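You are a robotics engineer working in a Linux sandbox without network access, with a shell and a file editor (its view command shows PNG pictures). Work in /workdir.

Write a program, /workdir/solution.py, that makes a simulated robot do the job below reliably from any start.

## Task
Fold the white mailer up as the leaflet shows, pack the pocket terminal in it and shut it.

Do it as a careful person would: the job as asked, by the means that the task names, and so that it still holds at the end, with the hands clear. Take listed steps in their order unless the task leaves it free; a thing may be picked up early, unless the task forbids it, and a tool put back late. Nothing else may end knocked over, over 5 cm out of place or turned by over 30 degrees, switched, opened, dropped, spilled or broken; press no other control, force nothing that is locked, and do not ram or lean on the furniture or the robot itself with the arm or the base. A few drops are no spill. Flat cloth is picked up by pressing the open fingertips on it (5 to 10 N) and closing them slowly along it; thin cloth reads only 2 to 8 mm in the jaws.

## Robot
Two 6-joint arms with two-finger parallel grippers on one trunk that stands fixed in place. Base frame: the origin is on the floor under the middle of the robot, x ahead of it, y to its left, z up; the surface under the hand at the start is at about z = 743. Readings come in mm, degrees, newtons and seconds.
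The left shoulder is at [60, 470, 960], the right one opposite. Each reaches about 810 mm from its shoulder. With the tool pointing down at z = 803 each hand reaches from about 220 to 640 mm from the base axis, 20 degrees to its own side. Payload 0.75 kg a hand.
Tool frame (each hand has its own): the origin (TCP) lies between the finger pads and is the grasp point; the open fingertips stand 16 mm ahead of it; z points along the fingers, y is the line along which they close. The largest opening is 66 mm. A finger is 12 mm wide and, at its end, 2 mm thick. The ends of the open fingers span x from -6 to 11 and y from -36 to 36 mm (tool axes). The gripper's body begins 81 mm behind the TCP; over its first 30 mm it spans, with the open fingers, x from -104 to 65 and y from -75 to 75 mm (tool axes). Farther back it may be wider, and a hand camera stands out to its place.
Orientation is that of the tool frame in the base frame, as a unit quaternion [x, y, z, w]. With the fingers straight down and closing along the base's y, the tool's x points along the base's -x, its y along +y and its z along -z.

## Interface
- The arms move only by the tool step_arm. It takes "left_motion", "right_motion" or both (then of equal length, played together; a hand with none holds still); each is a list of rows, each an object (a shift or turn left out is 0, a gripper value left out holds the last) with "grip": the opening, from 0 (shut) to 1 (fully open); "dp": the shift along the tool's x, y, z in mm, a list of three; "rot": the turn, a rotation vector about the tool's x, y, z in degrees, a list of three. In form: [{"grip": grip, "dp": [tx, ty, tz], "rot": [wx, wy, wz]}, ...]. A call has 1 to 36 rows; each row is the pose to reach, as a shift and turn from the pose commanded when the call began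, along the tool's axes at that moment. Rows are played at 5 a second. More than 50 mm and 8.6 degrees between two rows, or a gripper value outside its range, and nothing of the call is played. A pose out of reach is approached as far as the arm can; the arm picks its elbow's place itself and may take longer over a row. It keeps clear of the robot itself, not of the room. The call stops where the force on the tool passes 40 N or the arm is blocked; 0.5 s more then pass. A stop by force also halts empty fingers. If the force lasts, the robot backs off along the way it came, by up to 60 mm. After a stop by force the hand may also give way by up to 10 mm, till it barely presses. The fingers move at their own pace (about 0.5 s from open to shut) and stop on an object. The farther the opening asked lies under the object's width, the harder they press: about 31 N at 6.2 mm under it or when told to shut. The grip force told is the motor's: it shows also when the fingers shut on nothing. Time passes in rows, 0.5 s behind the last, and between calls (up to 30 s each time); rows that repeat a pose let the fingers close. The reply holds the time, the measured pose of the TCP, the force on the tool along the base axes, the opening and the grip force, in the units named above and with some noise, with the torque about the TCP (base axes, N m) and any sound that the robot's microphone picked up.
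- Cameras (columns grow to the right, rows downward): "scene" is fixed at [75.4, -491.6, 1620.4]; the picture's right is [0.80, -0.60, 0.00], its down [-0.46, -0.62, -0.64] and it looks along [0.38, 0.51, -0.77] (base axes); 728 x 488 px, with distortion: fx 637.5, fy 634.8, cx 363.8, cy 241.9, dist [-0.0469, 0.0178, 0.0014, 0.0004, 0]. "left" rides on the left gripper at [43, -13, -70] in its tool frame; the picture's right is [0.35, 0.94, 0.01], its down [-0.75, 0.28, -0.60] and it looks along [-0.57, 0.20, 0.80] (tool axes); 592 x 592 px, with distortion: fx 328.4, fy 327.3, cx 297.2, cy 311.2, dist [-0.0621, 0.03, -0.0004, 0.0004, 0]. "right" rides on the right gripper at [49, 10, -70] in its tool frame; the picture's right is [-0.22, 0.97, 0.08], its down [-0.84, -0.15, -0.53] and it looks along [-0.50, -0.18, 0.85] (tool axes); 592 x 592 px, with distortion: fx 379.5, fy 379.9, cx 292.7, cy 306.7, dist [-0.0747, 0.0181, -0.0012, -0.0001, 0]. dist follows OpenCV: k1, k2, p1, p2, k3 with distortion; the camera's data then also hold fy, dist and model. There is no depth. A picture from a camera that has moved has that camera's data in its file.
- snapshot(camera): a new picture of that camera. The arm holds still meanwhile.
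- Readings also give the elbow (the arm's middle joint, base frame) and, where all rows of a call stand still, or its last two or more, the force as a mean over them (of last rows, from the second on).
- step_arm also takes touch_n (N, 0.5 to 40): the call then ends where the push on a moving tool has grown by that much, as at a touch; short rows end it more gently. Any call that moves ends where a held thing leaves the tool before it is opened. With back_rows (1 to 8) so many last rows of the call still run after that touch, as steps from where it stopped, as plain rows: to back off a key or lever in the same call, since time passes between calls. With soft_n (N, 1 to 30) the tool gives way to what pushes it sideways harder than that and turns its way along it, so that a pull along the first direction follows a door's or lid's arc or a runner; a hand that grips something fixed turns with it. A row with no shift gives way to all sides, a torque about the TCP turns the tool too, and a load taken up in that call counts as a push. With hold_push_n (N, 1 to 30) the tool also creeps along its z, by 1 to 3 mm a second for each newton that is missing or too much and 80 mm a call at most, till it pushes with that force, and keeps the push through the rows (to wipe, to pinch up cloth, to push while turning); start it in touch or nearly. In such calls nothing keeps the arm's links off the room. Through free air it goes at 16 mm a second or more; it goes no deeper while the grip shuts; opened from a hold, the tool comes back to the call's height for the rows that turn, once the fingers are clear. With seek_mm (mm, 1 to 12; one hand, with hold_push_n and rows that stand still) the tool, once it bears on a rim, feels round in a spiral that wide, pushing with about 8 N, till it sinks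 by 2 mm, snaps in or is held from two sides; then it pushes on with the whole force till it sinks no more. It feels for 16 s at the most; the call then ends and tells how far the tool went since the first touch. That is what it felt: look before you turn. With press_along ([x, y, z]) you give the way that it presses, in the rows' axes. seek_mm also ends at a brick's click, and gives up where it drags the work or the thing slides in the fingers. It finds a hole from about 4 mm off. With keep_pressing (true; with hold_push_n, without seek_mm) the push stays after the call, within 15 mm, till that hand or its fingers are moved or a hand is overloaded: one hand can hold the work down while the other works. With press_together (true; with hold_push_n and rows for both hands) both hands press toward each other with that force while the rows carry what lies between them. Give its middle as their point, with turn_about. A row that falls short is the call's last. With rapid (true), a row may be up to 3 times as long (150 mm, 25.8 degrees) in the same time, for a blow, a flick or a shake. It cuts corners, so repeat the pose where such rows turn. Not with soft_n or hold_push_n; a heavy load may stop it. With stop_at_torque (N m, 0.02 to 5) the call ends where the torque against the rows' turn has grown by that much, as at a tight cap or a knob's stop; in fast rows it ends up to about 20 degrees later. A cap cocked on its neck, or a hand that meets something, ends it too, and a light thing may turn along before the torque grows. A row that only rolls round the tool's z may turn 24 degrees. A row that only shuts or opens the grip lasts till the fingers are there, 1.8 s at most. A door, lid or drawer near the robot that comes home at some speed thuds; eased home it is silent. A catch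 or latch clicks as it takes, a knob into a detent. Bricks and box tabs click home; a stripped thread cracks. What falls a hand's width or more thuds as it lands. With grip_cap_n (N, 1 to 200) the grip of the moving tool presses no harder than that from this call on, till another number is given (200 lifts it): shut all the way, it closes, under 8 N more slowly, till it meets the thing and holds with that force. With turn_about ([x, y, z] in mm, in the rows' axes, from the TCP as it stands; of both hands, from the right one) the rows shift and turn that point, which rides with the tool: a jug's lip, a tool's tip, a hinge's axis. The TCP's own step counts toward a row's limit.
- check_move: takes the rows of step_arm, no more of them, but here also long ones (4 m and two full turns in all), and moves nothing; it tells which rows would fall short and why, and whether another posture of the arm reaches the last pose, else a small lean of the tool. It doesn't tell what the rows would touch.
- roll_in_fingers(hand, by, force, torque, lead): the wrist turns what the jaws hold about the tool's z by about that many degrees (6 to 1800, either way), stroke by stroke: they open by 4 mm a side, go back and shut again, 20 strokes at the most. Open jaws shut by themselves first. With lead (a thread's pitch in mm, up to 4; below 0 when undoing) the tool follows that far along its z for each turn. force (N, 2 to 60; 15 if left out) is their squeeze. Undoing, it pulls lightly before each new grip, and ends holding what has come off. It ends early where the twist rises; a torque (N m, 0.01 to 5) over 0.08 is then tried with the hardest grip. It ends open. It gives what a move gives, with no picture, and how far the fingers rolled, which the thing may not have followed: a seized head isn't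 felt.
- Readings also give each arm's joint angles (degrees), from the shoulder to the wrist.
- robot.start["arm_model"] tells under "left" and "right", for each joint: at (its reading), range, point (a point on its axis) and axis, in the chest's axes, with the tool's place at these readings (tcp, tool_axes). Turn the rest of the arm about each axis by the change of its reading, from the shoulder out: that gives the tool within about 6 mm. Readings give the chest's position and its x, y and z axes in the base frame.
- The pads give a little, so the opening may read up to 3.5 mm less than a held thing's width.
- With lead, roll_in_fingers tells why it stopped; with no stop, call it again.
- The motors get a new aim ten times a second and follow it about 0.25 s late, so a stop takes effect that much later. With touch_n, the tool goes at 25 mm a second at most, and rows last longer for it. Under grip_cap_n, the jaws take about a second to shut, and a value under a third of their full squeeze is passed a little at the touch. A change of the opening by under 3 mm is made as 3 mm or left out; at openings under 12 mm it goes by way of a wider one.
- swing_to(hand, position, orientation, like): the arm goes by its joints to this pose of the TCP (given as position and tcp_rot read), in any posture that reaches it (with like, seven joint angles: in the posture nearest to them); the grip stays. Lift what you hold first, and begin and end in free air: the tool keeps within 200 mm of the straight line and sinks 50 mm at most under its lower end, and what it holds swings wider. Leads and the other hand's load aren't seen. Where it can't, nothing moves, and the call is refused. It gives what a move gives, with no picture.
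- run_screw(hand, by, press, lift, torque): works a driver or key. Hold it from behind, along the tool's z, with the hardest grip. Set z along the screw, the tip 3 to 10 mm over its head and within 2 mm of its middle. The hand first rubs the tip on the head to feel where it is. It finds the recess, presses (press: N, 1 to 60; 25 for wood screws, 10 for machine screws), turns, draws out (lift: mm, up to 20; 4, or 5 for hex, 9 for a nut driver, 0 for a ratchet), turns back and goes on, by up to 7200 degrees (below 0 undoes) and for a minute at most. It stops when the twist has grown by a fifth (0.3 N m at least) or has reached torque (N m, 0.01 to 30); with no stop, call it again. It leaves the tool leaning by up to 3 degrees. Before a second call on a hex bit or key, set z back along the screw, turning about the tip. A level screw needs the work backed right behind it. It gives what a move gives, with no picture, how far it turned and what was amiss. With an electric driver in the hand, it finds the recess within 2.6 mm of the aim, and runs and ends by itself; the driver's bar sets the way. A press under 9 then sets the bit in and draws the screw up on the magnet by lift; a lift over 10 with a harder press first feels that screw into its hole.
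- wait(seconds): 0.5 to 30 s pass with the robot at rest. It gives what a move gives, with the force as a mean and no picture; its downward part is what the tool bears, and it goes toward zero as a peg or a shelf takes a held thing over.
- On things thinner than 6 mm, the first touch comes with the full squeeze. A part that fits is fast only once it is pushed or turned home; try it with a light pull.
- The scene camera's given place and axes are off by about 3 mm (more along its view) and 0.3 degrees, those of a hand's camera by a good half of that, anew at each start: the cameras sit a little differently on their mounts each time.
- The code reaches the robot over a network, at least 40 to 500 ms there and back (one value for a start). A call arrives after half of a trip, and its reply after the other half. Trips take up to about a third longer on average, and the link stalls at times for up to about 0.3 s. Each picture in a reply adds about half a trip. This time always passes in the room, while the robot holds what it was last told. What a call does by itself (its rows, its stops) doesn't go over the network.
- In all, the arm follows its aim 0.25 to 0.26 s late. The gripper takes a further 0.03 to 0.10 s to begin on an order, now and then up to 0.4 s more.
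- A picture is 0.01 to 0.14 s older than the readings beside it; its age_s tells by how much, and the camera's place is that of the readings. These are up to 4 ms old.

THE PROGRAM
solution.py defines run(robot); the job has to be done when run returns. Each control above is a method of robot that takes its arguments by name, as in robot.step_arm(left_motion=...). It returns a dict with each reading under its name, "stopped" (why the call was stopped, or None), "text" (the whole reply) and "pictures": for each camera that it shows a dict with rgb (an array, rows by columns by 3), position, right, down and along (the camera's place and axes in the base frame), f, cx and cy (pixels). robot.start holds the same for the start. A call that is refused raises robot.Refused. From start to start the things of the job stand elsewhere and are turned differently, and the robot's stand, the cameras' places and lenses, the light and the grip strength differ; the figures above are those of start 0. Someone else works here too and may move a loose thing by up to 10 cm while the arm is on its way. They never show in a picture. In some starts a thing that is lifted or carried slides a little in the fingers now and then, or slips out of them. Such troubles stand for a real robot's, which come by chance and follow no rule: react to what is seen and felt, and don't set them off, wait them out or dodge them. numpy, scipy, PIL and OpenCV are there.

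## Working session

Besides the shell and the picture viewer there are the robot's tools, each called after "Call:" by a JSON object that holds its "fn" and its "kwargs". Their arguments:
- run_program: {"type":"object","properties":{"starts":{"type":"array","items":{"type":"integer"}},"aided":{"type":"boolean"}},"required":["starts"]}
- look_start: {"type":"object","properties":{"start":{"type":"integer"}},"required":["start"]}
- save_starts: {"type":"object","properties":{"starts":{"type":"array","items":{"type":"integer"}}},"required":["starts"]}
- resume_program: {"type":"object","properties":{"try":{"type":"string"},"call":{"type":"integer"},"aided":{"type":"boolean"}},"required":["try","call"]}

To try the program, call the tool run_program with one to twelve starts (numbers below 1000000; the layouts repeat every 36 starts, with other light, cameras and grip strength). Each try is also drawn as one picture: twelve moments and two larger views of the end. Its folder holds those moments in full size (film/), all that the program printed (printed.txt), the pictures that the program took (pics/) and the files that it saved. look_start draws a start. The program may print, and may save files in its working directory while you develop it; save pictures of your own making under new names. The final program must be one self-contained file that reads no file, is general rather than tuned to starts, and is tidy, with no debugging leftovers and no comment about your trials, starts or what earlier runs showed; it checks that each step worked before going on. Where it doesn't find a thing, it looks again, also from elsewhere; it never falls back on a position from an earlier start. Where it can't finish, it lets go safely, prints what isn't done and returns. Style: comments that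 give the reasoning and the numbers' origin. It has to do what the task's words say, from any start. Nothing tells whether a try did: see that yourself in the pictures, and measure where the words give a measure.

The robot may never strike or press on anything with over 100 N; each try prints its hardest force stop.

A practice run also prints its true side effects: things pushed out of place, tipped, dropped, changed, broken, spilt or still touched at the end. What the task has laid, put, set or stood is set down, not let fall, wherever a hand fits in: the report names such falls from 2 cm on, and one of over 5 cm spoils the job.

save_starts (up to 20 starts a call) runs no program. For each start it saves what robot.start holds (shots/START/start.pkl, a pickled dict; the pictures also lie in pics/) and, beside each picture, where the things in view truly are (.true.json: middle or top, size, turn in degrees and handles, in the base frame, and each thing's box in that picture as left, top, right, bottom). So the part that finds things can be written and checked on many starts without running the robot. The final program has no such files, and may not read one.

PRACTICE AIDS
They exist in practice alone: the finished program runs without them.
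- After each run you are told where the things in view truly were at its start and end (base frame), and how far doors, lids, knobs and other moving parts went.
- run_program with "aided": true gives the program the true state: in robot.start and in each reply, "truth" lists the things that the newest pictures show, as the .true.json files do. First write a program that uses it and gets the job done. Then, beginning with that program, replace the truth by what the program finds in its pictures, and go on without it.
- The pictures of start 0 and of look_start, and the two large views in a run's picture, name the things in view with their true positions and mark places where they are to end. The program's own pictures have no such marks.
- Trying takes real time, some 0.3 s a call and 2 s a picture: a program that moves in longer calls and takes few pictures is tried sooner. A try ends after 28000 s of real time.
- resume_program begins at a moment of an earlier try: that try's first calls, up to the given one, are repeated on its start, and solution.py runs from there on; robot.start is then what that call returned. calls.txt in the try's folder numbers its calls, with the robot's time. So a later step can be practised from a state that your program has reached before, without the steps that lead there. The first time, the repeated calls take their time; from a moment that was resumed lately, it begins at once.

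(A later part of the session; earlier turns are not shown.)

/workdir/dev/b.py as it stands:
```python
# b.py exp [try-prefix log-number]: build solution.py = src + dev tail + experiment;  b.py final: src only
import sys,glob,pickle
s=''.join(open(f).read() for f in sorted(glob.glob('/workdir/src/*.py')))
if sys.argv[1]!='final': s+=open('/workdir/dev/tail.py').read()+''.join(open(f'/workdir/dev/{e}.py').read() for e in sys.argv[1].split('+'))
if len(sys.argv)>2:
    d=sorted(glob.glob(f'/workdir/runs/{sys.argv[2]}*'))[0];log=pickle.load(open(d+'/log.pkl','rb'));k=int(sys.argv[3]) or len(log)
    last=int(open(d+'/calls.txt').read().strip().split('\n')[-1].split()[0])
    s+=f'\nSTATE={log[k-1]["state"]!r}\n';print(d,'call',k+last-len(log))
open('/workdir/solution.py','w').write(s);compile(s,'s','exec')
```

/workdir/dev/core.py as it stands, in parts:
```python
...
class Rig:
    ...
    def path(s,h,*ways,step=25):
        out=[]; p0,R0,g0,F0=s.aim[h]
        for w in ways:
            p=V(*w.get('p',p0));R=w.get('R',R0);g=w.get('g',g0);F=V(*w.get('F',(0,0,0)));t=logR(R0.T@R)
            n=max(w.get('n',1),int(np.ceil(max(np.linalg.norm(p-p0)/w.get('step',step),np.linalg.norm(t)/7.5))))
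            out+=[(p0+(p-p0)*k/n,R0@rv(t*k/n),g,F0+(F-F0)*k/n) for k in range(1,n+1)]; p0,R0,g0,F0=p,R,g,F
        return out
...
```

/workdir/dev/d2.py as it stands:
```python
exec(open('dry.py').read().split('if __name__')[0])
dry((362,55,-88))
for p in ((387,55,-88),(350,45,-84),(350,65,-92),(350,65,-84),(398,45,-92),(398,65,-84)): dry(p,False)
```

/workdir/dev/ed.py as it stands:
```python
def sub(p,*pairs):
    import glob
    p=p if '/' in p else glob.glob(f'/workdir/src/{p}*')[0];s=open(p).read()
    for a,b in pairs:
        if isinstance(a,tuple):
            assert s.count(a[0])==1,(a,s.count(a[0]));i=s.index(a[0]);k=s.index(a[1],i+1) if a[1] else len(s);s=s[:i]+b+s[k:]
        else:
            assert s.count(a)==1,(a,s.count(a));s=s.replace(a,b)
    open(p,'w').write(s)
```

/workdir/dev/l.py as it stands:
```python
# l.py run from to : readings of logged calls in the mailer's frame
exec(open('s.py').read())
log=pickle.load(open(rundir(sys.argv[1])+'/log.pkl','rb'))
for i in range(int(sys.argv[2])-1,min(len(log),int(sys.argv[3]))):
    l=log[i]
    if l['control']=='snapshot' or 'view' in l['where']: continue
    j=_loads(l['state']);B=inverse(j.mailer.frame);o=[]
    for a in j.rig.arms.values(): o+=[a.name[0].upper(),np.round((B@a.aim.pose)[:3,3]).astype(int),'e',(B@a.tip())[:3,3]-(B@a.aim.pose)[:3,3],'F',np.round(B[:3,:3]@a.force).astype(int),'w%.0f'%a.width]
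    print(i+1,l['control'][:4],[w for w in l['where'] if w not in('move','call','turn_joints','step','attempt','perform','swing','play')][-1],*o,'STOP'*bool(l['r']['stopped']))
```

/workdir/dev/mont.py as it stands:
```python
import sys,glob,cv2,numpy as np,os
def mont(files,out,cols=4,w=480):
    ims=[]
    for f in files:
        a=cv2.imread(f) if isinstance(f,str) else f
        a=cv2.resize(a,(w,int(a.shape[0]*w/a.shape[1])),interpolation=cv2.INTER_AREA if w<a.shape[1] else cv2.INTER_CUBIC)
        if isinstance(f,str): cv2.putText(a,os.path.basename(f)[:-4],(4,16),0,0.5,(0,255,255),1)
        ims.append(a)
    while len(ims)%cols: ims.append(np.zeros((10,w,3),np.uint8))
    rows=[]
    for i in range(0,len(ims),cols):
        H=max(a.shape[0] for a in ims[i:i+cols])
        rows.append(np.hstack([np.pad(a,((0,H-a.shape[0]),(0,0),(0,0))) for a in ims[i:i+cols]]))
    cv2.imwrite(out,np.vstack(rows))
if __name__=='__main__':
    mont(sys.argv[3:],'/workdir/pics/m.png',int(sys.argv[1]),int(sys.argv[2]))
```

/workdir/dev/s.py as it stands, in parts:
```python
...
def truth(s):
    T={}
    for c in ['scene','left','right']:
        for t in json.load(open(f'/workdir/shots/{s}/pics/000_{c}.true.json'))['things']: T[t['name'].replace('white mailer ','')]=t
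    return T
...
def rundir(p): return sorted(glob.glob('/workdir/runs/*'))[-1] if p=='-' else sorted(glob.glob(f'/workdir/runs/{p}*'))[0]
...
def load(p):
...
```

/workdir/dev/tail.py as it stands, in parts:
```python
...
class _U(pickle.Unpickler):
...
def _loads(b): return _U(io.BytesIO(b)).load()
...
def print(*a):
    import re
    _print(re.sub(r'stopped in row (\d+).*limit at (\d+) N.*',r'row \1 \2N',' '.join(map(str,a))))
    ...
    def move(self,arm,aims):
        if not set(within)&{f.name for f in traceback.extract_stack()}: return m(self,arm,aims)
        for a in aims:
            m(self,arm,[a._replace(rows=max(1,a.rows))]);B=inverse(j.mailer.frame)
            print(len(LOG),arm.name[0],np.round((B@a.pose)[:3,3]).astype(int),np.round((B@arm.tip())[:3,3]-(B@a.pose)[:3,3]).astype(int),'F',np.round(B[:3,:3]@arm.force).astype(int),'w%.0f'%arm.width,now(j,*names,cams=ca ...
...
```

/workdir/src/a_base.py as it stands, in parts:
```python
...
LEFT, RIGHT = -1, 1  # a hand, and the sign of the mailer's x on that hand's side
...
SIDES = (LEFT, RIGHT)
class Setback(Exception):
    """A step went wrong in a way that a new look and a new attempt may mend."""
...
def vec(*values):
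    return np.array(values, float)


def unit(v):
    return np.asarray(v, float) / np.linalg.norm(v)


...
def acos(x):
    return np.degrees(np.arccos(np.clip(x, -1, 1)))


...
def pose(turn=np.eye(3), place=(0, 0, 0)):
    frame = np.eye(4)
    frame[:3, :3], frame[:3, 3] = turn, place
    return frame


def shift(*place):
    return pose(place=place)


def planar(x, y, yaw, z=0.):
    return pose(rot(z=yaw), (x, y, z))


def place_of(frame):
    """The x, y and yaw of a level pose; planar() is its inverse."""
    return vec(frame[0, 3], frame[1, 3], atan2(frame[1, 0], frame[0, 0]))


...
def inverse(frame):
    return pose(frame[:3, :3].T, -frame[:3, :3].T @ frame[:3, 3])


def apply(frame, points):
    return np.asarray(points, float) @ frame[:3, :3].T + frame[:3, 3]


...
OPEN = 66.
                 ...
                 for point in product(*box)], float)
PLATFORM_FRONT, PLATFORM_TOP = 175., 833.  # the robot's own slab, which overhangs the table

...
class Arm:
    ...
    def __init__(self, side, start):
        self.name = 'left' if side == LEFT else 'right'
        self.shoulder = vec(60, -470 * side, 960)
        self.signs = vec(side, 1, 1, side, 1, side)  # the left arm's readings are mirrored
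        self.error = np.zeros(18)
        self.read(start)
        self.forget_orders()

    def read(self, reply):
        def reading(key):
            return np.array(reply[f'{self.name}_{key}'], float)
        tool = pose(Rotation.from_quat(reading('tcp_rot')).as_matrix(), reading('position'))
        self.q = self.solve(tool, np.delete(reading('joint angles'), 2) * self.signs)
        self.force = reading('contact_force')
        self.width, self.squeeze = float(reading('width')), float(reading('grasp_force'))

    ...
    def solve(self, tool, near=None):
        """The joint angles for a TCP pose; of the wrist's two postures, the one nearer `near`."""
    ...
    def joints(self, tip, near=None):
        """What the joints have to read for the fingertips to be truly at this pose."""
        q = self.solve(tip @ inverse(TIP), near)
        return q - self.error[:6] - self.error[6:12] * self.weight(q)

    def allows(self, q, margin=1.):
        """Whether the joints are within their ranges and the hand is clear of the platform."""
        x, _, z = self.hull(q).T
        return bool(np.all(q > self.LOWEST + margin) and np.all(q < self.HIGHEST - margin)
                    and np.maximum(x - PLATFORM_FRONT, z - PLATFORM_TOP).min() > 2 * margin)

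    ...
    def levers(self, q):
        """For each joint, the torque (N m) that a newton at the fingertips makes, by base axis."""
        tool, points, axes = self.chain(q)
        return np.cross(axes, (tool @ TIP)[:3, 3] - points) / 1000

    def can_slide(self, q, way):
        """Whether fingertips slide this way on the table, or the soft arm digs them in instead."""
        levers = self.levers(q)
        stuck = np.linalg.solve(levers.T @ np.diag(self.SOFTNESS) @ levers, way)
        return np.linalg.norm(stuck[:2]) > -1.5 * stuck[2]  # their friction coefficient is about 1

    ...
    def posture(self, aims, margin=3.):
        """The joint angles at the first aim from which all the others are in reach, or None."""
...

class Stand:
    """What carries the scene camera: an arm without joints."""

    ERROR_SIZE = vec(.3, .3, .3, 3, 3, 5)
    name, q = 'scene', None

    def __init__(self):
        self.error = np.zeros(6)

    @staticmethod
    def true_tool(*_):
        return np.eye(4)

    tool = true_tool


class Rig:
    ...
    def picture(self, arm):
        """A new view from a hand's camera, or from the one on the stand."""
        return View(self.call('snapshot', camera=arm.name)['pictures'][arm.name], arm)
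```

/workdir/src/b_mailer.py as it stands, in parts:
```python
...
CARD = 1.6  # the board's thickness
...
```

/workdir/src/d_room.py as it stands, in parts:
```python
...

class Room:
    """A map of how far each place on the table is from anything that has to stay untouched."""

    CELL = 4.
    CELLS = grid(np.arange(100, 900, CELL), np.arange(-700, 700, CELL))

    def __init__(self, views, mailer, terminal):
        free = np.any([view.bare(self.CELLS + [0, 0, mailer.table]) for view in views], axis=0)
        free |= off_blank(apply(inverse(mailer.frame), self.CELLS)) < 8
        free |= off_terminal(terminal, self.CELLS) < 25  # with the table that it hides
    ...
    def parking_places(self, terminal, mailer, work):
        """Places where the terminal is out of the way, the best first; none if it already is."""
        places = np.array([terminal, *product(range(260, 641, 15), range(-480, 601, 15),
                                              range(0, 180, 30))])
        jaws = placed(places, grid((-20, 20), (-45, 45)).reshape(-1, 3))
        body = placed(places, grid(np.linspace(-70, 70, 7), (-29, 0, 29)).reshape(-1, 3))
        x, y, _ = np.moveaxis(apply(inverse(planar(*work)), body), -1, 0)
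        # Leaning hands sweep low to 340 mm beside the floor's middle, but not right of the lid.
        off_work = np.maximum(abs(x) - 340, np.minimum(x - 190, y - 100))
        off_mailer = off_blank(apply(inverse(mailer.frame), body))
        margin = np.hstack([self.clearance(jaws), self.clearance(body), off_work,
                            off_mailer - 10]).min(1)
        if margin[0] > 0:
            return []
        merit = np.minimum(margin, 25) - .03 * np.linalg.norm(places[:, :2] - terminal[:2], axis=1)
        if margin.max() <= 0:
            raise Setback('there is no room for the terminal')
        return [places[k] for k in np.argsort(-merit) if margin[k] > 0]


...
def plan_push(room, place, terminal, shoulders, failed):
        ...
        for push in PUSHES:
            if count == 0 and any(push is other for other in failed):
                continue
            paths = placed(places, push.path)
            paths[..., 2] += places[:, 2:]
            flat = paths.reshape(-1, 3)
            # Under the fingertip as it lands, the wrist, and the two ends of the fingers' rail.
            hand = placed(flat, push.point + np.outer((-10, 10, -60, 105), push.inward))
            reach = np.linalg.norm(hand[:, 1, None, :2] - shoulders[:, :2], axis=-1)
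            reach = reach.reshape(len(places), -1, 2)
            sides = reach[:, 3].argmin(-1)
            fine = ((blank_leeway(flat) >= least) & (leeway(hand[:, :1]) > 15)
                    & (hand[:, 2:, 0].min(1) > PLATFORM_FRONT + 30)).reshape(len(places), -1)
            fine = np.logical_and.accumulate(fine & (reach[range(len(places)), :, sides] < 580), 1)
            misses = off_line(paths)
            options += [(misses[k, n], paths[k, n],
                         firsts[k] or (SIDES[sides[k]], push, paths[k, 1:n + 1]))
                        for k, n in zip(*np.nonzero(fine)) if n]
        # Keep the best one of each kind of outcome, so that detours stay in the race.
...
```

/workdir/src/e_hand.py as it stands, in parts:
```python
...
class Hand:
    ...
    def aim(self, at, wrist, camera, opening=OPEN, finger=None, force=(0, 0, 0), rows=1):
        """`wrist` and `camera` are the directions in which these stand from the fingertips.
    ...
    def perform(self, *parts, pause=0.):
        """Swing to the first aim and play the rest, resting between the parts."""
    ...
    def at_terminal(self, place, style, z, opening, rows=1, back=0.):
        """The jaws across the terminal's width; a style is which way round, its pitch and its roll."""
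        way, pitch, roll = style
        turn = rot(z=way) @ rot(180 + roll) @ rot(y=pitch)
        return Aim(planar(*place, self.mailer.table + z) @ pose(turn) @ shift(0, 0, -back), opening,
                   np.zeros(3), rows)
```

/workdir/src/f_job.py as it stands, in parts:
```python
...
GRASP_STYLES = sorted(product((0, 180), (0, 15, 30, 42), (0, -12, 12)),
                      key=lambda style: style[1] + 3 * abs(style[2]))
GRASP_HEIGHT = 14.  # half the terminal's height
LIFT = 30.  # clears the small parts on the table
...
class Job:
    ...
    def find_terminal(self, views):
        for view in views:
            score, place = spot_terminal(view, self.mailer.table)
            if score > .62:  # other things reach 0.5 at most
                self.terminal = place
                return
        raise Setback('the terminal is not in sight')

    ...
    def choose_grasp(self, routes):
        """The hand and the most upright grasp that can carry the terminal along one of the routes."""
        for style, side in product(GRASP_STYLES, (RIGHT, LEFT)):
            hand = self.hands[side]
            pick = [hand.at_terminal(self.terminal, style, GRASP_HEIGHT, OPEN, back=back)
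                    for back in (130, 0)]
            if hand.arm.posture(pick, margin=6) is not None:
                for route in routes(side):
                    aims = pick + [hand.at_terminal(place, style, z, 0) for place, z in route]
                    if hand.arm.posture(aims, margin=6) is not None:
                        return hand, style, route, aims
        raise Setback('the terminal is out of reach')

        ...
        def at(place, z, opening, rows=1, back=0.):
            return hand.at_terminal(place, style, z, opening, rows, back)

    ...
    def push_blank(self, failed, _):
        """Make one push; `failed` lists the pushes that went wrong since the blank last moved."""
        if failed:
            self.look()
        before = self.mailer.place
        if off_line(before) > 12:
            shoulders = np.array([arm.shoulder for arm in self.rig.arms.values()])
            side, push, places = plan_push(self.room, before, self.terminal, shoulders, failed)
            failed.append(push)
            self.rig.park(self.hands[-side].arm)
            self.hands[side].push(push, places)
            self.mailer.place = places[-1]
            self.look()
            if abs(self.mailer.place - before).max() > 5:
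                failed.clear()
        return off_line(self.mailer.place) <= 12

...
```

View /workdir/pics/m.png

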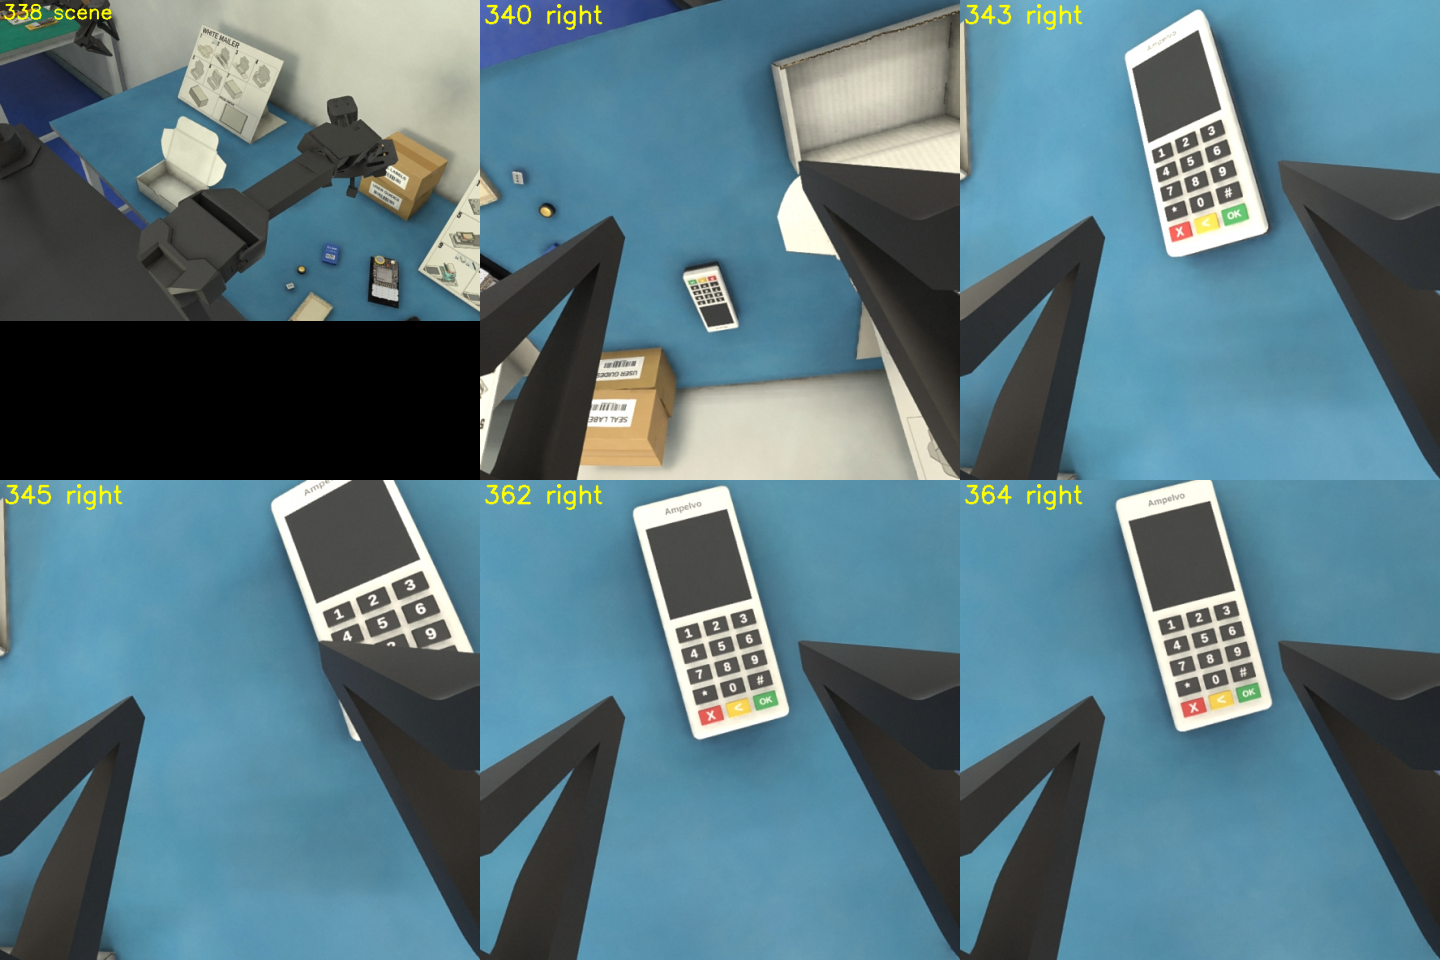

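```bash
cd /workdir/dev && cat > t1.py <<'E'
exec(open('s.py').read())
log=pickle.load(open(rundir('081_start32')+'/log.pkl','rb'))
j=_loads(log[359]['state']);self=j
def routes(side):
    x, y, _ = apply(inverse(self.mailer.frame), self.terminal)
    first = (230 * side, -30, GRASP_HEIGHT + LIFT) if abs(x) > 190 else (x, y, 90)
    stops = (first, (200 * side, -30, 90), (0, -15, 90), (0, 0, 85), (0, 0, GRASP_HEIGHT + CARD))
    return ([(place_of(self.mailer.frame @ planar(*at, turn)), z) for *at, z in stops] for turn in (0, 180) if x * side > 0)
hand,style,route,aims=j.choose_grasp(routes);print(style,j.terminal,route[0])
a=hand.arm;q=a.posture(aims,6);print(q,a.posture(aims),a.planned)
for r,qq in a.route(aims[0],q,aims): print(r.pose[:3,3],qq)
j=_loads(log[364]['state']);hand=j.hands[1];a=hand.arm;print(j.terminal,a.planned)
way=[(j.terminal,44),*route][:-1]
for r,qq in a.route(a.aim,a.planned,[hand.at_terminal(p,style,z,0,3) for p,z in way]): print(r.pose[:3,3],qq,a.allows(qq))
E
python t1.py; python l.py 081_start30 46 92
```

```text
(0, 30, -12) [ 617. -269.    2.] (array([ 343.6, -172.7,   92. ]), 44.0)
[ 35.8  30.2  90.2 138.9 -43.8  56.2] [  35.8   30.2   90.2  -41.1   45.1 -123.8] [  35.8   30.2   90.2  -41.1   45.1 -123.8]
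[ 551.2 -247.9  857.2] [ 35.8  30.2  90.2 138.9 -43.8  56.2]
[ 567.7 -253.2  829.7] [ 34.1  34.8  88.2 137.6 -41.   56.7]
[ 584.1 -258.4  802.1] [ 32.5  39.5  85.4 136.4 -38.6  57.1]
[ 600.6 -263.7  774.6] [ 31.   44.5  81.9 135.5 -36.7  57.1]
[ 617.  -269.   747.1] [ 29.6  49.8  77.6 135.  -35.2  56.6]
[ 594.2 -261.   749.6] [ 30.3  45.4  86.2 132.3 -28.6  54.7]
[ 571.4 -253.   752.1] [ 31.   41.7  93.6 129.6 -22.6  52.5]
[ 548.7 -244.9  754.6] [ 31.6  38.4 100.  127.  -17.   49.9]
[ 525.9 -236.9  757.1] [ 32.2  35.5 105.6 125.  -11.9  46.5]
[ 503.1 -228.9  759.6] [ 32.7  32.9 110.5 124.8  -7.1  41.1]
[ 480.3 -220.9  762.1] [ 33.2  30.6 114.7 133.7  -2.9  26.5]
[ 457.5 -212.8  764.6] [ 33.8  28.5 118.3  49.9   2.3 104.4]
[ 434.8 -204.8  767.1] [ 34.4  26.7 121.4  84.8   5.6  63.6]
[ 412.  -196.8  769.6] [ 35.1  25.1 124.   86.9   9.2  55.7]
[ 389.2 -188.8  772.1] [ 36.   23.7 126.1  84.8  12.5  52.1]
[ 366.4 -180.7  774.6] [ 37.1  22.5 127.7  81.4  15.7  49.7]
[ 343.6 -172.7  777.1] [ 38.4  21.4 128.9  77.7  18.8  48. ]
[ 343.1 -157.7  800.1] [ 40.6  18.3 126.8  63.3  19.   65.2]
[ 342.6 -142.7  823.1] [ 42.7  15.7 124.2  49.9  20.4  81. ]
[ 343.9 -109.3  823.1] [ 46.6  18.8 118.7  43.3  19.8  91.3]
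[345.3 -75.9 823.1] [ 50.1  22.2 112.8  35.7  20.  101.9]
[346.6 -42.5 823.1] [ 53.1  25.8 106.2  28.2  21.  112.1]
[347.9  -9.1 823.1] [ 55.7  29.7  99.1  21.4  22.9 121.3]
[349.3  24.3 823.1] [ 58.   34.   91.2  15.6  25.5 129.1]
[350.6  57.7 823.1] [ 60.1  38.6  82.4  10.9  28.9 135.5]
[365.6  58.2 818.1] [ 58.6  40.6  79.8  12.   29.9 133.5]
[365.6  58.2 783.4] [ 58.6  44.3  80.3  14.5  25.9 130.6]
[365.6  58.2 748.7] [ 58.6  48.5  80.   17.7  22.3 127.2]
[ 614. -268.    2.] [  29.8   49.4   78.4  -45.4   36.3 -122.7]
[ 614.  -268.   757.1] [  29.8   48.2   78.6  -44.5   37.1 -123.8] True
[ 614.  -268.   767.1] [  29.8   47.    78.7  -43.5   37.9 -125. ] True
[ 614.  -268.   777.1] [  29.8   45.8   78.7  -42.6   38.8 -126.1] True
[ 591.5 -260.1  777.1] [  30.6   41.7   87.1  -44.5   32.1 -128.7] True
[ 568.9 -252.1  777.1] [  31.2   38.1   94.3  -46.2   25.9 -131.9] True
[ 546.4 -244.2  777.1] [  31.8   35.1  100.6  -47.4   20.2 -135.8] True
[ 523.9 -236.2  777.1] [  32.4   32.4  106.1  -47.5   15.  -141.1] True
[ 501.4 -228.3  777.1] [  32.9   30.1  110.9  -44.6   10.1 -149.5] True
[ 478.8 -220.4  777.1] [  33.4   28.1  115.   -31.6    5.9 -168.2] True
[ 456.3 -212.4  777.1] [  34.    26.4  118.6   19.7    3.7 -225.2] False
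[ 433.8 -204.5  777.1] [  34.5   24.9  121.6   67.4    5.8 -278.8] False
[ 411.2 -196.5  777.1] [  35.2   23.7  124.1   78.8    9.2 -296. ] False
[ 388.7 -188.6  777.1] [  36.1   22.7  126.1   80.8   12.5 -303.9] False
[ 366.2 -180.6  777.1] [  37.1   22.   127.7   79.9   15.7 -308.6] False
[ 343.6 -172.7  777.1] [  38.4   21.4  128.9   77.7   18.8 -312. ] False
[ 343.3 -162.7  792.4] [  39.8   19.3  127.5   68.    18.8 -300.5] False
[ 342.9 -152.7  807.7] [  41.3   17.4  125.9   58.6   19.3 -289.3] False
[ 342.6 -142.7  823.1] [  42.7   15.7  124.2   49.9   20.4 -279. ] False
[ 343.9 -109.3  823.1] [  46.6   18.8  118.7   43.3   19.8 -268.7] False
[345.3 -75.9 823.1] [  50.1   22.2  112.8   35.7   20.  -258.1] False
[346.6 -42.5 823.1] [  53.1   25.8  106.2   28.2   21.  -247.9] False
[347.9  -9.1 823.1] [  55.7   29.7   99.1   21.4   22.9 -238.7] False
[349.3  24.3 823.1] [  58.    34.    91.2   15.6   25.5 -230.9] False
[350.6  57.7 823.1] [  60.1   38.6   82.4   10.9   28.9 -224.5] False
[355.6  57.9 821.4] [  59.6   39.3   81.5   11.3   29.3 -225.2] False
[360.6  58.  819.7] [  59.1   39.9   80.7   11.7   29.6 -225.9] False
[365.6  58.2 818.1] [  58.6   40.6   79.8   12.    29.9 -226.5] False
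46 swin park L [-153    4  167] e [-1.7 -2.2 -2.3] F [0 1 1] w66 R [686   2 289] e [-0.1 -1.7  0.4] F [0 2 2] w66 
47 swin push L [-115  218  110] e [ 0.7 -1.  -0.2] F [-1 -6  0] w66 R [686   2 289] e [ 0.1 -1.6  0.1] F [0 1 1] w66 
48 step push L [-47 151 110] e [-2.4 -0.  -0.7] F [ 1  0 -1] w0 R [686   2 289] e [ 0.  -1.6  0.1] F [1 3 1] w66 
55 swin park L [-149   -3  167] e [-0.9 -0.1  1.1] F [0 2 0] w66 R [639 105 300] e [ 0.5  0.6 -0.3] F [0 1 1] w66 
56 swin push L [-159   76  110] e [ 0.3 -1.  -0.8] F [-1 -2  0] w66 R [639 105 300] e [ 0.7 -0.8 -0.1] F [0 1 1] w66 
57 step push L [-17  88 110] e [-142.2  -13.8 -108.8] F [ 0 -2  4] w0 R [639 105 300] e [ 0.1 -1.  -0. ] F [-1  1  1] w66 STOP
58 step renew_orders L [-17  88 110] e [-142.2  -13.8 -108.8] F [ 0 -2  3] w0 R [639 105 300] e [ 0.5 -1.   3. ] F [0 2 0] w66 
59 step withdraw L [-159   74    1] e [-1.2 -1.   1.2] F [-1 -1 -2] w24 R [639 105 300] e [ 1.3 -0.8  4.1] F [-1  2  0] w66 
60 step withdraw L [-157   77   76] e [0.5 3.6 5.6] F [-1  0 -1] w45 R [639 105 300] e [ 1.3 -0.8  4.1] F [0 2 0] w66 
61 step withdraw L [-207   77  126] e [-3.   3.5  4.9] F [-1  0 -2] w45 R [639 105 300] e [ 1.3 -0.8  4.1] F [0 1 0] w66 
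62 step withdraw L [-277   77  166] e [-0.5  1.1  4.6] F [-1  0 -2] w45 R [639 105 300] e [ 1.3 -0.8  4.1] F [ 0  1 -1] w66 
69 swin park L [-154   10  167] e [ 0.8 -0.3  0.3] F [1 2 0] w66 R [638  95 298] e [ 1.7 -1.  -0.4] F [0 2 1] w66 
70 swin push L [-159   76  113] e [ 0.5 -1.1 -1.2] F [-1 -2  0] w66 R [638  95 298] e [ 1.6 -1.3 -0.5] F [0 3 0] w66 
71 step push L [-35 154 113] e [-0.8  0.1  0. ] F [ 1  0 -2] w0 R [638  95 298] e [ 1.5 -1.3 -0.1] F [0 2 1] w66 
83 swin park L [-148  -24  167] e [-0.5 -0.5  0.5] F [1 2 0] w66 R [554 229 305] e [ 0.6 -1.2 -0.7] F [-1  3  1] w66 
84 swin push L [-217    0  110] e [-0.5 -0.5 -1.4] F [ 0 -2  0] w66 R [554 229 305] e [ 0.6 -1.3 -0.8] F [-1  2  1] w66 
85 step push L [-106  -48  110] e [-2.8  0.2 -0.2] F [ 1  0 -2] w0 R [554 229 305] e [ 0.6 -1.3 -0.8] F [ 0  2 -1] w66 
92 swin park L [-323  159  337] e [-1.2 -0.3  0.4] F [ 1 -1 -1] w66 R [163   2 167] e [-1.3 -0.3 -0.7] F [ 2 -2  0] w66 
```

```bash
cd /workdir/dev && cat > t1.py <<'E'
exec(open('s.py').read())
for d in sorted(glob.glob('/workdir/runs/0[5-9]*')):
    if not os.path.exists(d+'/log.pkl'): continue
    log=pickle.load(open(d+'/log.pkl','rb'))
    for i,l in enumerate(log):
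        if l['control']=='step_arm' and 'push' in l['where'] and 'renew_orders' not in l['where']:
            try: j0=_loads(log[i-1]['state']);j1=_loads(l['state'])
            except Exception as e: break
            for s in SIDES:
                a,b=j0.rig.arms[s],j1.rig.arms[s]
                w=(b.aim.pose-a.aim.pose)[:3,3]
                if np.linalg.norm(w)>3:
                    q=a.joints(shift(0,0,-110)@a.aim.pose);L=a.levers(q);st=np.linalg.solve(L.T@np.diag(a.SOFTNESS)@L,unit(w))
                    print(d[-11:],i+1,a.name[0],np.round(a.aim.pose[:2,3]),np.round(w[:2]),'tilt %.0f'%acos(-a.aim.pose[2,2]),'dig %.2f'%(-st[2]/np.linalg.norm(st[:2])),'STOP'*bool(l['r']['stopped']))
E
python t1.py | sort -k1,1 | awk '{print}' | grep -v "dig -" | tail -40
```

```text
/062_start2 48 l [366. 285.] [133. -64.] tilt 20 dig 1.22 
/062_start2 57 l [367. 196.] [159.  12.] tilt 20 dig 1.12 
/062_start3 57 l [324. 270.] [-43.   7.] tilt 20 dig 2.88 
/063_start0 29 r [ 458. -409.] [-98. 241.] tilt 35 dig 1.06 
/063_start2 50 l [365. 285.] [133. -64.] tilt 20 dig 1.22 
/063_start2 59 l [367. 196.] [158.   8.] tilt 20 dig 1.12 
/063_start4 48 l [361. 264.] [141. -77.] tilt 20 dig 1.17 
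/063_start4 57 l [304. 205.] [173.  -2.] tilt 20 dig 1.28 
/063_start5 48 l [360. 423.] [  98. -114.] tilt 20 dig 1.32 
/063_start5 57 l [273. 312.] [136. -80.] tilt 20 dig 1.52 
/063_start5 66 l [328. 232.] [-8. 50.] tilt 20 dig 3.44 
/066_start2 62 l [366. 285.] [133. -64.] tilt 20 dig 1.22 
/066_start2 71 r [ 378. -112.] [33. -8.] tilt 20 dig 1.20 
/066_start4 48 l [361. 262.] [141. -78.] tilt 20 dig 1.17 
/067_start2 50 l [365. 285.] [133. -64.] tilt 20 dig 1.22 
/067_start2 59 l [367. 196.] [159.   9.] tilt 20 dig 1.12 
/067_start4 48 l [360. 262.] [141. -78.] tilt 20 dig 1.17 
/067_start6 48 l [330. 381.] [-18. -49.] tilt 20 dig 1.88 
/067_start6 57 l [293. 267.] [-9. 16.] tilt 20 dig 2.35 
/068_start2 50 l [365. 285.] [133. -64.] tilt 20 dig 1.22 
/068_start2 59 l [367. 195.] [159.  12.] tilt 20 dig 1.13 
/068_start6 48 l [330. 381.] [-18. -49.] tilt 20 dig 1.89 
/068_start6 57 l [293. 267.] [-11.  16.] tilt 20 dig 2.38 
/071_start7 48 l [322. 261.] [174. -46.] tilt 20 dig 1.37 
/071_start8 50 l [387. 304.] [ 69. -82.] tilt 20 dig 1.20 
/071_start9 50 l [329. 340.] [146. -88.] tilt 20 dig 1.38 
/071_start9 59 l [315. 251.] [17. 28.] tilt 20 dig 2.04 
/076_start7 48 l [322. 261.] [93. 45.] tilt 20 dig 1.71 
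071_start10 50 l [361. 309.] [ 77. -90.] tilt 20 dig 1.30 
076_start12 52 l [405. 384.] [15. 65.] tilt 20 dig 2.18 
076_start12 61 l [431. 251.] [-68.  21.] tilt 20 dig 1.05 
076_start21 52 l [342. 200.] [110.   5.] tilt 20 dig 1.26 
076_start24 48 l [331. 195.] [161. -45.] tilt 20 dig 1.17 
076_start24 57 r [ 278. -130.] [131.   3.] tilt 20 dig 1.19 
081_start22 50 l [480. 409.] [  60. -130.] tilt 22 dig 0.57 
081_start22 59 l [362. 348.] [ 43. -72.] tilt 32 dig 0.60 
081_start27 48 l [456. 385.] [  26. -141.] tilt 12 dig 0.52 
081_start30 57 l [401. 371.] [  12. -143.] tilt 0 dig 0.51 STOP
081_start30 71 l [400. 371.] [  78. -124.] tilt 32 dig 0.51 
081_start32 77 l [382. 285.] [  69. -126.] tilt 22 dig 0.63 
```

```bash
cd /workdir/dev && sed -i "s#runs/0\[5-9\]\*#runs/081*#" t1.py && python t1.py
```

```text
081_start22 50 l [480. 409.] [  60. -130.] tilt 22 dig 0.57 
081_start22 59 l [362. 348.] [ 43. -72.] tilt 32 dig 0.60 
081_start27 48 l [456. 385.] [  26. -141.] tilt 12 dig 0.52 
081_start27 57 l [328. 352.] [-50. -69.] tilt 0 dig -0.27 
081_start30 48 l [610. 371.] [-70. -65.] tilt 0 dig -0.60 
081_start30 57 l [401. 371.] [  12. -143.] tilt 0 dig 0.51 STOP
081_start30 71 l [400. 371.] [  78. -124.] tilt 32 dig 0.51 
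081_start30 85 l [387. 381.] [-71. -98.] tilt 0 dig -0.54 
081_start32 52 l [590. 402.] [ -50. -122.] tilt 0 dig -0.53 
081_start32 77 l [382. 285.] [  69. -126.] tilt 22 dig 0.63 
081_start32 86 r [ 413. -195.] [-74.  81.] tilt 0 dig -0.24 
```

```bash
cd /workdir/dev && sed -i "s#runs/081\*#runs/0[5-7]*#; s#(b.aim.pose-a.aim.pose)#(b.tip()-a.tip())#; s#@a.aim.pose)#@a.tip())#; s#a.aim.pose\[#a.tip()[#g" t1.py && python t1.py | grep -v "dig -" | awk '{print}' | sort -t'g' -k2 | tail -30
```

```text
/063_start5 66 l [287. 332.] [ 31. -53.] tilt 32 dig 0.42 
/071_start9 59 l [304. 332.] [ 27. -54.] tilt 32 dig 0.46 
/054_start1 69 l [342. 394.] [ 40. -98.] tilt 22 dig 0.48 
/063_start5 57 l [299. 328.] [109. -96.] tilt 32 dig 0.51 
/068_start2 50 l [423. 343.] [  79. -117.] tilt 22 dig 0.52 
/054_start1 55 l [356. 387.] [  92. -113.] tilt 32 dig 0.53 
076_start12 61 l [363. 271.] [-16. -55.] tilt 0 dig 0.53 
/063_start2 50 l [423. 343.] [  77. -120.] tilt 22 dig 0.55 
/066_start2 62 l [423. 344.] [  78. -119.] tilt 22 dig 0.55 
/067_start2 50 l [422. 343.] [  78. -119.] tilt 22 dig 0.55 
076_start12 52 l [421. 448.] [  49. -135.] tilt 12 dig 0.55 
/062_start0 29 r [ 312. -250.] [48. 83.] tilt 32 dig 0.57 
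/063_start0 29 r [ 311. -251.] [49. 82.] tilt 32 dig 0.57 
/071_start9 50 l [422. 385.] [  53. -134.] tilt 22 dig 0.57 
/054_start0 29 r [ 311. -251.] [49. 82.] tilt 32 dig 0.58 
/054_start2 48 l [423. 343.] [  77. -118.] tilt 22 dig 0.58 
/062_start2 48 l [423. 343.] [  78. -116.] tilt 22 dig 0.58 
/071_start8 50 l [434. 315.] [ 22. -91.] tilt 22 dig 0.60 
/063_start4 57 l [456. 233.] [ 23. -29.] tilt 22 dig 0.62 
/068_start2 59 l [498. 232.] [ 27. -25.] tilt 12 dig 0.63 
/054_start2 57 l [499. 229.] [ 28. -25.] tilt 12 dig 0.64 
/063_start2 59 l [498. 229.] [ 26. -26.] tilt 12 dig 0.64 
/071_start7 48 l [414. 307.] [ 80. -90.] tilt 22 dig 0.65 
/067_start2 59 l [499. 229.] [ 27. -25.] tilt 12 dig 0.66 
/076_start7 48 l [415. 307.] [ 80. -89.] tilt 22 dig 0.66 
076_start24 57 r [ 409. -127.] [43. 43.] tilt 12 dig 0.66 
/062_start2 57 l [499. 232.] [ 28. -26.] tilt 12 dig 0.67 
071_start10 50 l [428. 314.] [ 11. -92.] tilt 12 dig 0.67 
```

```bash
cd /workdir/dev && python - <<'E'
from ed import sub
sub('a',(("    def can_slide","    def order_for"),'''    def digging(self, q, way):
        """The ratio of down to sideways force if stuck fingertips are pushed this way on the table."""
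        levers = self.levers(q)
        stuck = np.linalg.solve(levers.T @ np.diag(self.SOFTNESS) @ levers, way)
        return -stuck[2] / np.linalg.norm(stuck[:2])

'''),
('''                return q
        return None
''','''                return q
        return None

    def at_ease(self, aims):
        """Whether the aims are well in reach, and the wrist stays bent; a straight one may spin."""
        q = self.posture(aims, margin=6)
        return q is not None and all(abs(row[4]) > 8 for _, row in self.route(aims[0], q, aims))
'''))
sub('e',("        for tilt, camera in product((0, 12, 22, 32), (-inward, inward)):  # the fingertips trail\n",
"""        # The soft arm digs fingertips in unless they trail; from a ratio of about 1 on they jam.
        for most, tilt, camera in product((.35, .67), (0, 12, 22, 32), (-inward, inward)):
"""),
(("            if self.arm.posture(route) is not None and self.arm.can_slide(","                return self.perform(route)"),
"""            if self.arm.posture(route) is not None and self.arm.digging(
                    self.arm.joints(route[2].pose), (sliding[0].pose - at(0, 0).pose)[:3, 3]) < most:
"""))
sub('f',(("            pick = [hand.at_terminal","        raise Setback('the terminal is out of reach')"),
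"""            pick = [hand.at_terminal(self.terminal, style, GRASP_HEIGHT + lift, OPEN, back=back)
                    for back, lift in ((130, 0), (0, 0), (0, LIFT))]
            for route in routes(side) if hand.arm.at_ease(pick) else ():
                aims = pick + [hand.at_terminal(place, style, z, 0) for place, z in route]
                if hand.arm.at_ease(aims):
                    return hand, style, route, aims
"""))
E
cat > t1.py <<'E'
exec(open('s.py').read())
log=pickle.load(open(rundir('081_start32')+'/log.pkl','rb'))
j=_loads(log[359]['state']);self=j
def routes(side):
    x, y, _ = apply(inverse(self.mailer.frame), self.terminal)
    first = (230 * side, -30, GRASP_HEIGHT + LIFT) if abs(x) > 190 else (x, y, 90)
    stops = (first, (200 * side, -30, 90), (0, -15, 90), (0, 0, 85), (0, 0, GRASP_HEIGHT + CARD))
    return ([(place_of(self.mailer.frame @ planar(*at, turn)), z) for *at, z in stops] for turn in (0, 180) if x * side > 0)
for y in (-500,-400,-300,-200,-120,300,400,500):
    row=[]
    for x in (240,300,380,460,540,600,660,720):
        ok=0
        for yaw in range(0,180,30):
            j.terminal=vec(x,y,yaw)
            try: j.choose_grasp(routes);ok+=1
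            except Setback: pass
        row.append(ok)
    print(y,row)
E
time python t1.py
```

```text
-500 [5, 6, 6, 6, 6, 5, 4, 2]
-400 [5, 6, 6, 6, 6, 6, 4, 3]
-300 [5, 6, 6, 6, 6, 5, 3, 1]
-200 [5, 6, 6, 6, 5, 4, 2, 0]
-120 [5, 6, 6, 6, 4, 2, 0, 0]
300 [6, 6, 6, 6, 6, 6, 6, 2]
400 [6, 6, 6, 6, 6, 6, 6, 3]
500 [6, 6, 6, 6, 6, 6, 6, 2]
real	0m27.459s
user	0m27.499s
sys	0m0.096s
```

```bash
cd /workdir/dev && python - <<'E'
from ed import sub
sub('a',(("    def at_ease","\n\nclass Stand"),'''    def at_ease(self, aims, bend):
        """Whether the aims are well in reach, with the wrist so far bent; a straight one may spin."""
        q = self.posture(aims, margin=6)
        return q is not None and all(abs(row[4]) > bend for _, row in self.route(aims[0], q, aims))
'''))
sub('f',("for style, side in product(GRASP_STYLES, (RIGHT, LEFT)):","for bend, style, side in product((8, 0), GRASP_STYLES, (RIGHT, LEFT)):"),
("at_ease(pick)","at_ease(pick, bend)"),("at_ease(aims)","at_ease(aims, bend)"),
("""            shoulders = np.array([arm.shoulder for arm in self.rig.arms.values()])
""",""),("self.terminal, shoulders, failed)","self.terminal, failed)"))
sub('a',("        self.shoulder = vec(60, -470 * side, 960)\n","        self.shoulder = SHOULDERS[SIDES.index(side)]\n"),
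("PLATFORM_FRONT, PLATFORM_TOP = 175.","SHOULDERS = np.array([(60., -470 * side, 960) for side in SIDES])\nPLATFORM_FRONT, PLATFORM_TOP = 175."))
sub('d',("terminal, shoulders, failed)","terminal, failed)"),
("""            reach = np.linalg.norm(hand[:, 1, None, :2] - shoulders[:, :2], axis=-1)
            reach = reach.reshape(len(places), -1, 2)
""","""            reach = reaches(hand[:, 1]).reshape(len(places), -1, 2)
"""),
("""class Room:
""",'''def reaches(places):
    """The level distances of places from the two shoulders."""
    return np.linalg.norm(places[:, None, :2] - SHOULDERS[:, :2], axis=-1)


class Room:
'''),
("""        merit = np.minimum(margin, 25) - .03 * np.linalg.norm(places[:, :2] - terminal[:2], axis=1)
""","""        merit = (np.minimum(margin, 25) - .03 * np.linalg.norm(places[:, :2] - terminal[:2], axis=1)
                 - .1 * np.maximum(reaches(places).min(1), 500))
"""))
E
time python t1.py; python - <<'E'
exec(open('s.py').read())
print(sorted([tuple(int(v) for v in (*truth(s)['pocket terminal']['centre'][:2],truth(s)['pocket terminal']['yaw']+90,s)) for s in range(36) if 'pocket terminal' in truth(s)]))
E
```

```text
-500 [5, 6, 6, 6, 6, 5, 5, 3]
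-400 [5, 6, 6, 6, 6, 6, 5, 4]
-300 [5, 6, 6, 6, 6, 5, 4, 2]
-200 [5, 6, 6, 6, 6, 4, 3, 0]
-120 [5, 6, 6, 6, 5, 2, 0, 0]
300 [6, 6, 6, 6, 6, 6, 6, 2]
400 [6, 6, 6, 6, 6, 6, 6, 4]
500 [6, 6, 6, 6, 6, 6, 6, 3]
[(329, -143, 93, 30), (332, -164, 114, 3), (342, -176, 183, 33), (343, -97, 160, 29), (347, -83, -43, 9), (368, -71, 230, 19), (369, -178, 191, 28), (374, -191, -73, 14), (376, -177, 1, 24), (385, -209, 258, 18), (385, -125, 60, 2), (392, -216, 108, 13), (411, -252, 46, 25), (417, -110, 196, 35), (417, -48, -3, 6), (419, -98, -54, 1), (423, -258, -44, 34), (436, -29, 65, 11), (445, -104, 9, 21), (446, -170, 43, 16), (457, -158, 181, 23), (472, -108, 64, 26), (478, -153, 215, 10), (486, -106, 1, 8), (487, -62, 194, 5), (502, -148, -62, 31), (511, -162, -4, 4), (513, 25, -29, 27), (520, -249, 247, 17), (522, -189, 125, 15), (523, -139, 196, 22), (526, -317, -4, 20), (545, -146, 212, 7), (550, -153, 66, 12), (590, -297, 183, 0), (641, -107, 1, 32)]
real	0m37.779s
user	0m37.899s
sys	0m0.072s
```

```bash
cd /workdir/dev && python - <<'E'
from ed import sub
sub('f',("""        for _ in range(2):
            hand.move(at(self.terminal, GRASP_HEIGHT, OPEN, 2, 95))
            self.find_terminal([self.rig.picture(hand.arm)])
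""","""        for look in range(4):
            aimed_at = self.terminal
            hand.move(at(aimed_at, GRASP_HEIGHT, OPEN, 2, 95))
            self.find_terminal([self.rig.picture(hand.arm)])
            if look and np.linalg.norm((self.terminal - aimed_at)[:2]) < 4:
                break
"""))
E
python b.py x; timeout 500 python d2.py 2>&1 | tail -12
```

```text
(362, 55, -88) {'swing_to': 87, 'step_arm': 158, 'wait': 6} where/-1/cam/table=9 where/cam/d405=19 where/-1/rail/plat=13 FAIL/check_grip/L=i
(387, 55, -88)  FAIL/check_grip/L=i
(350, 45, -84)  FAIL/fold_front_ear/LFE=l FAIL/check_grip/L=i
(350, 65, -92)  FAIL/check_grip/L=i
(350, 65, -84)  FAIL/fold_front_ear/LFE=l FAIL/check_grip/L=i
(398, 45, -92)  FAIL/crease_back_wall/BW=l FAIL/check_grip/L=i FAIL/back_up/L=l
(398, 65, -84)  FAIL/check_grip/L=i
```

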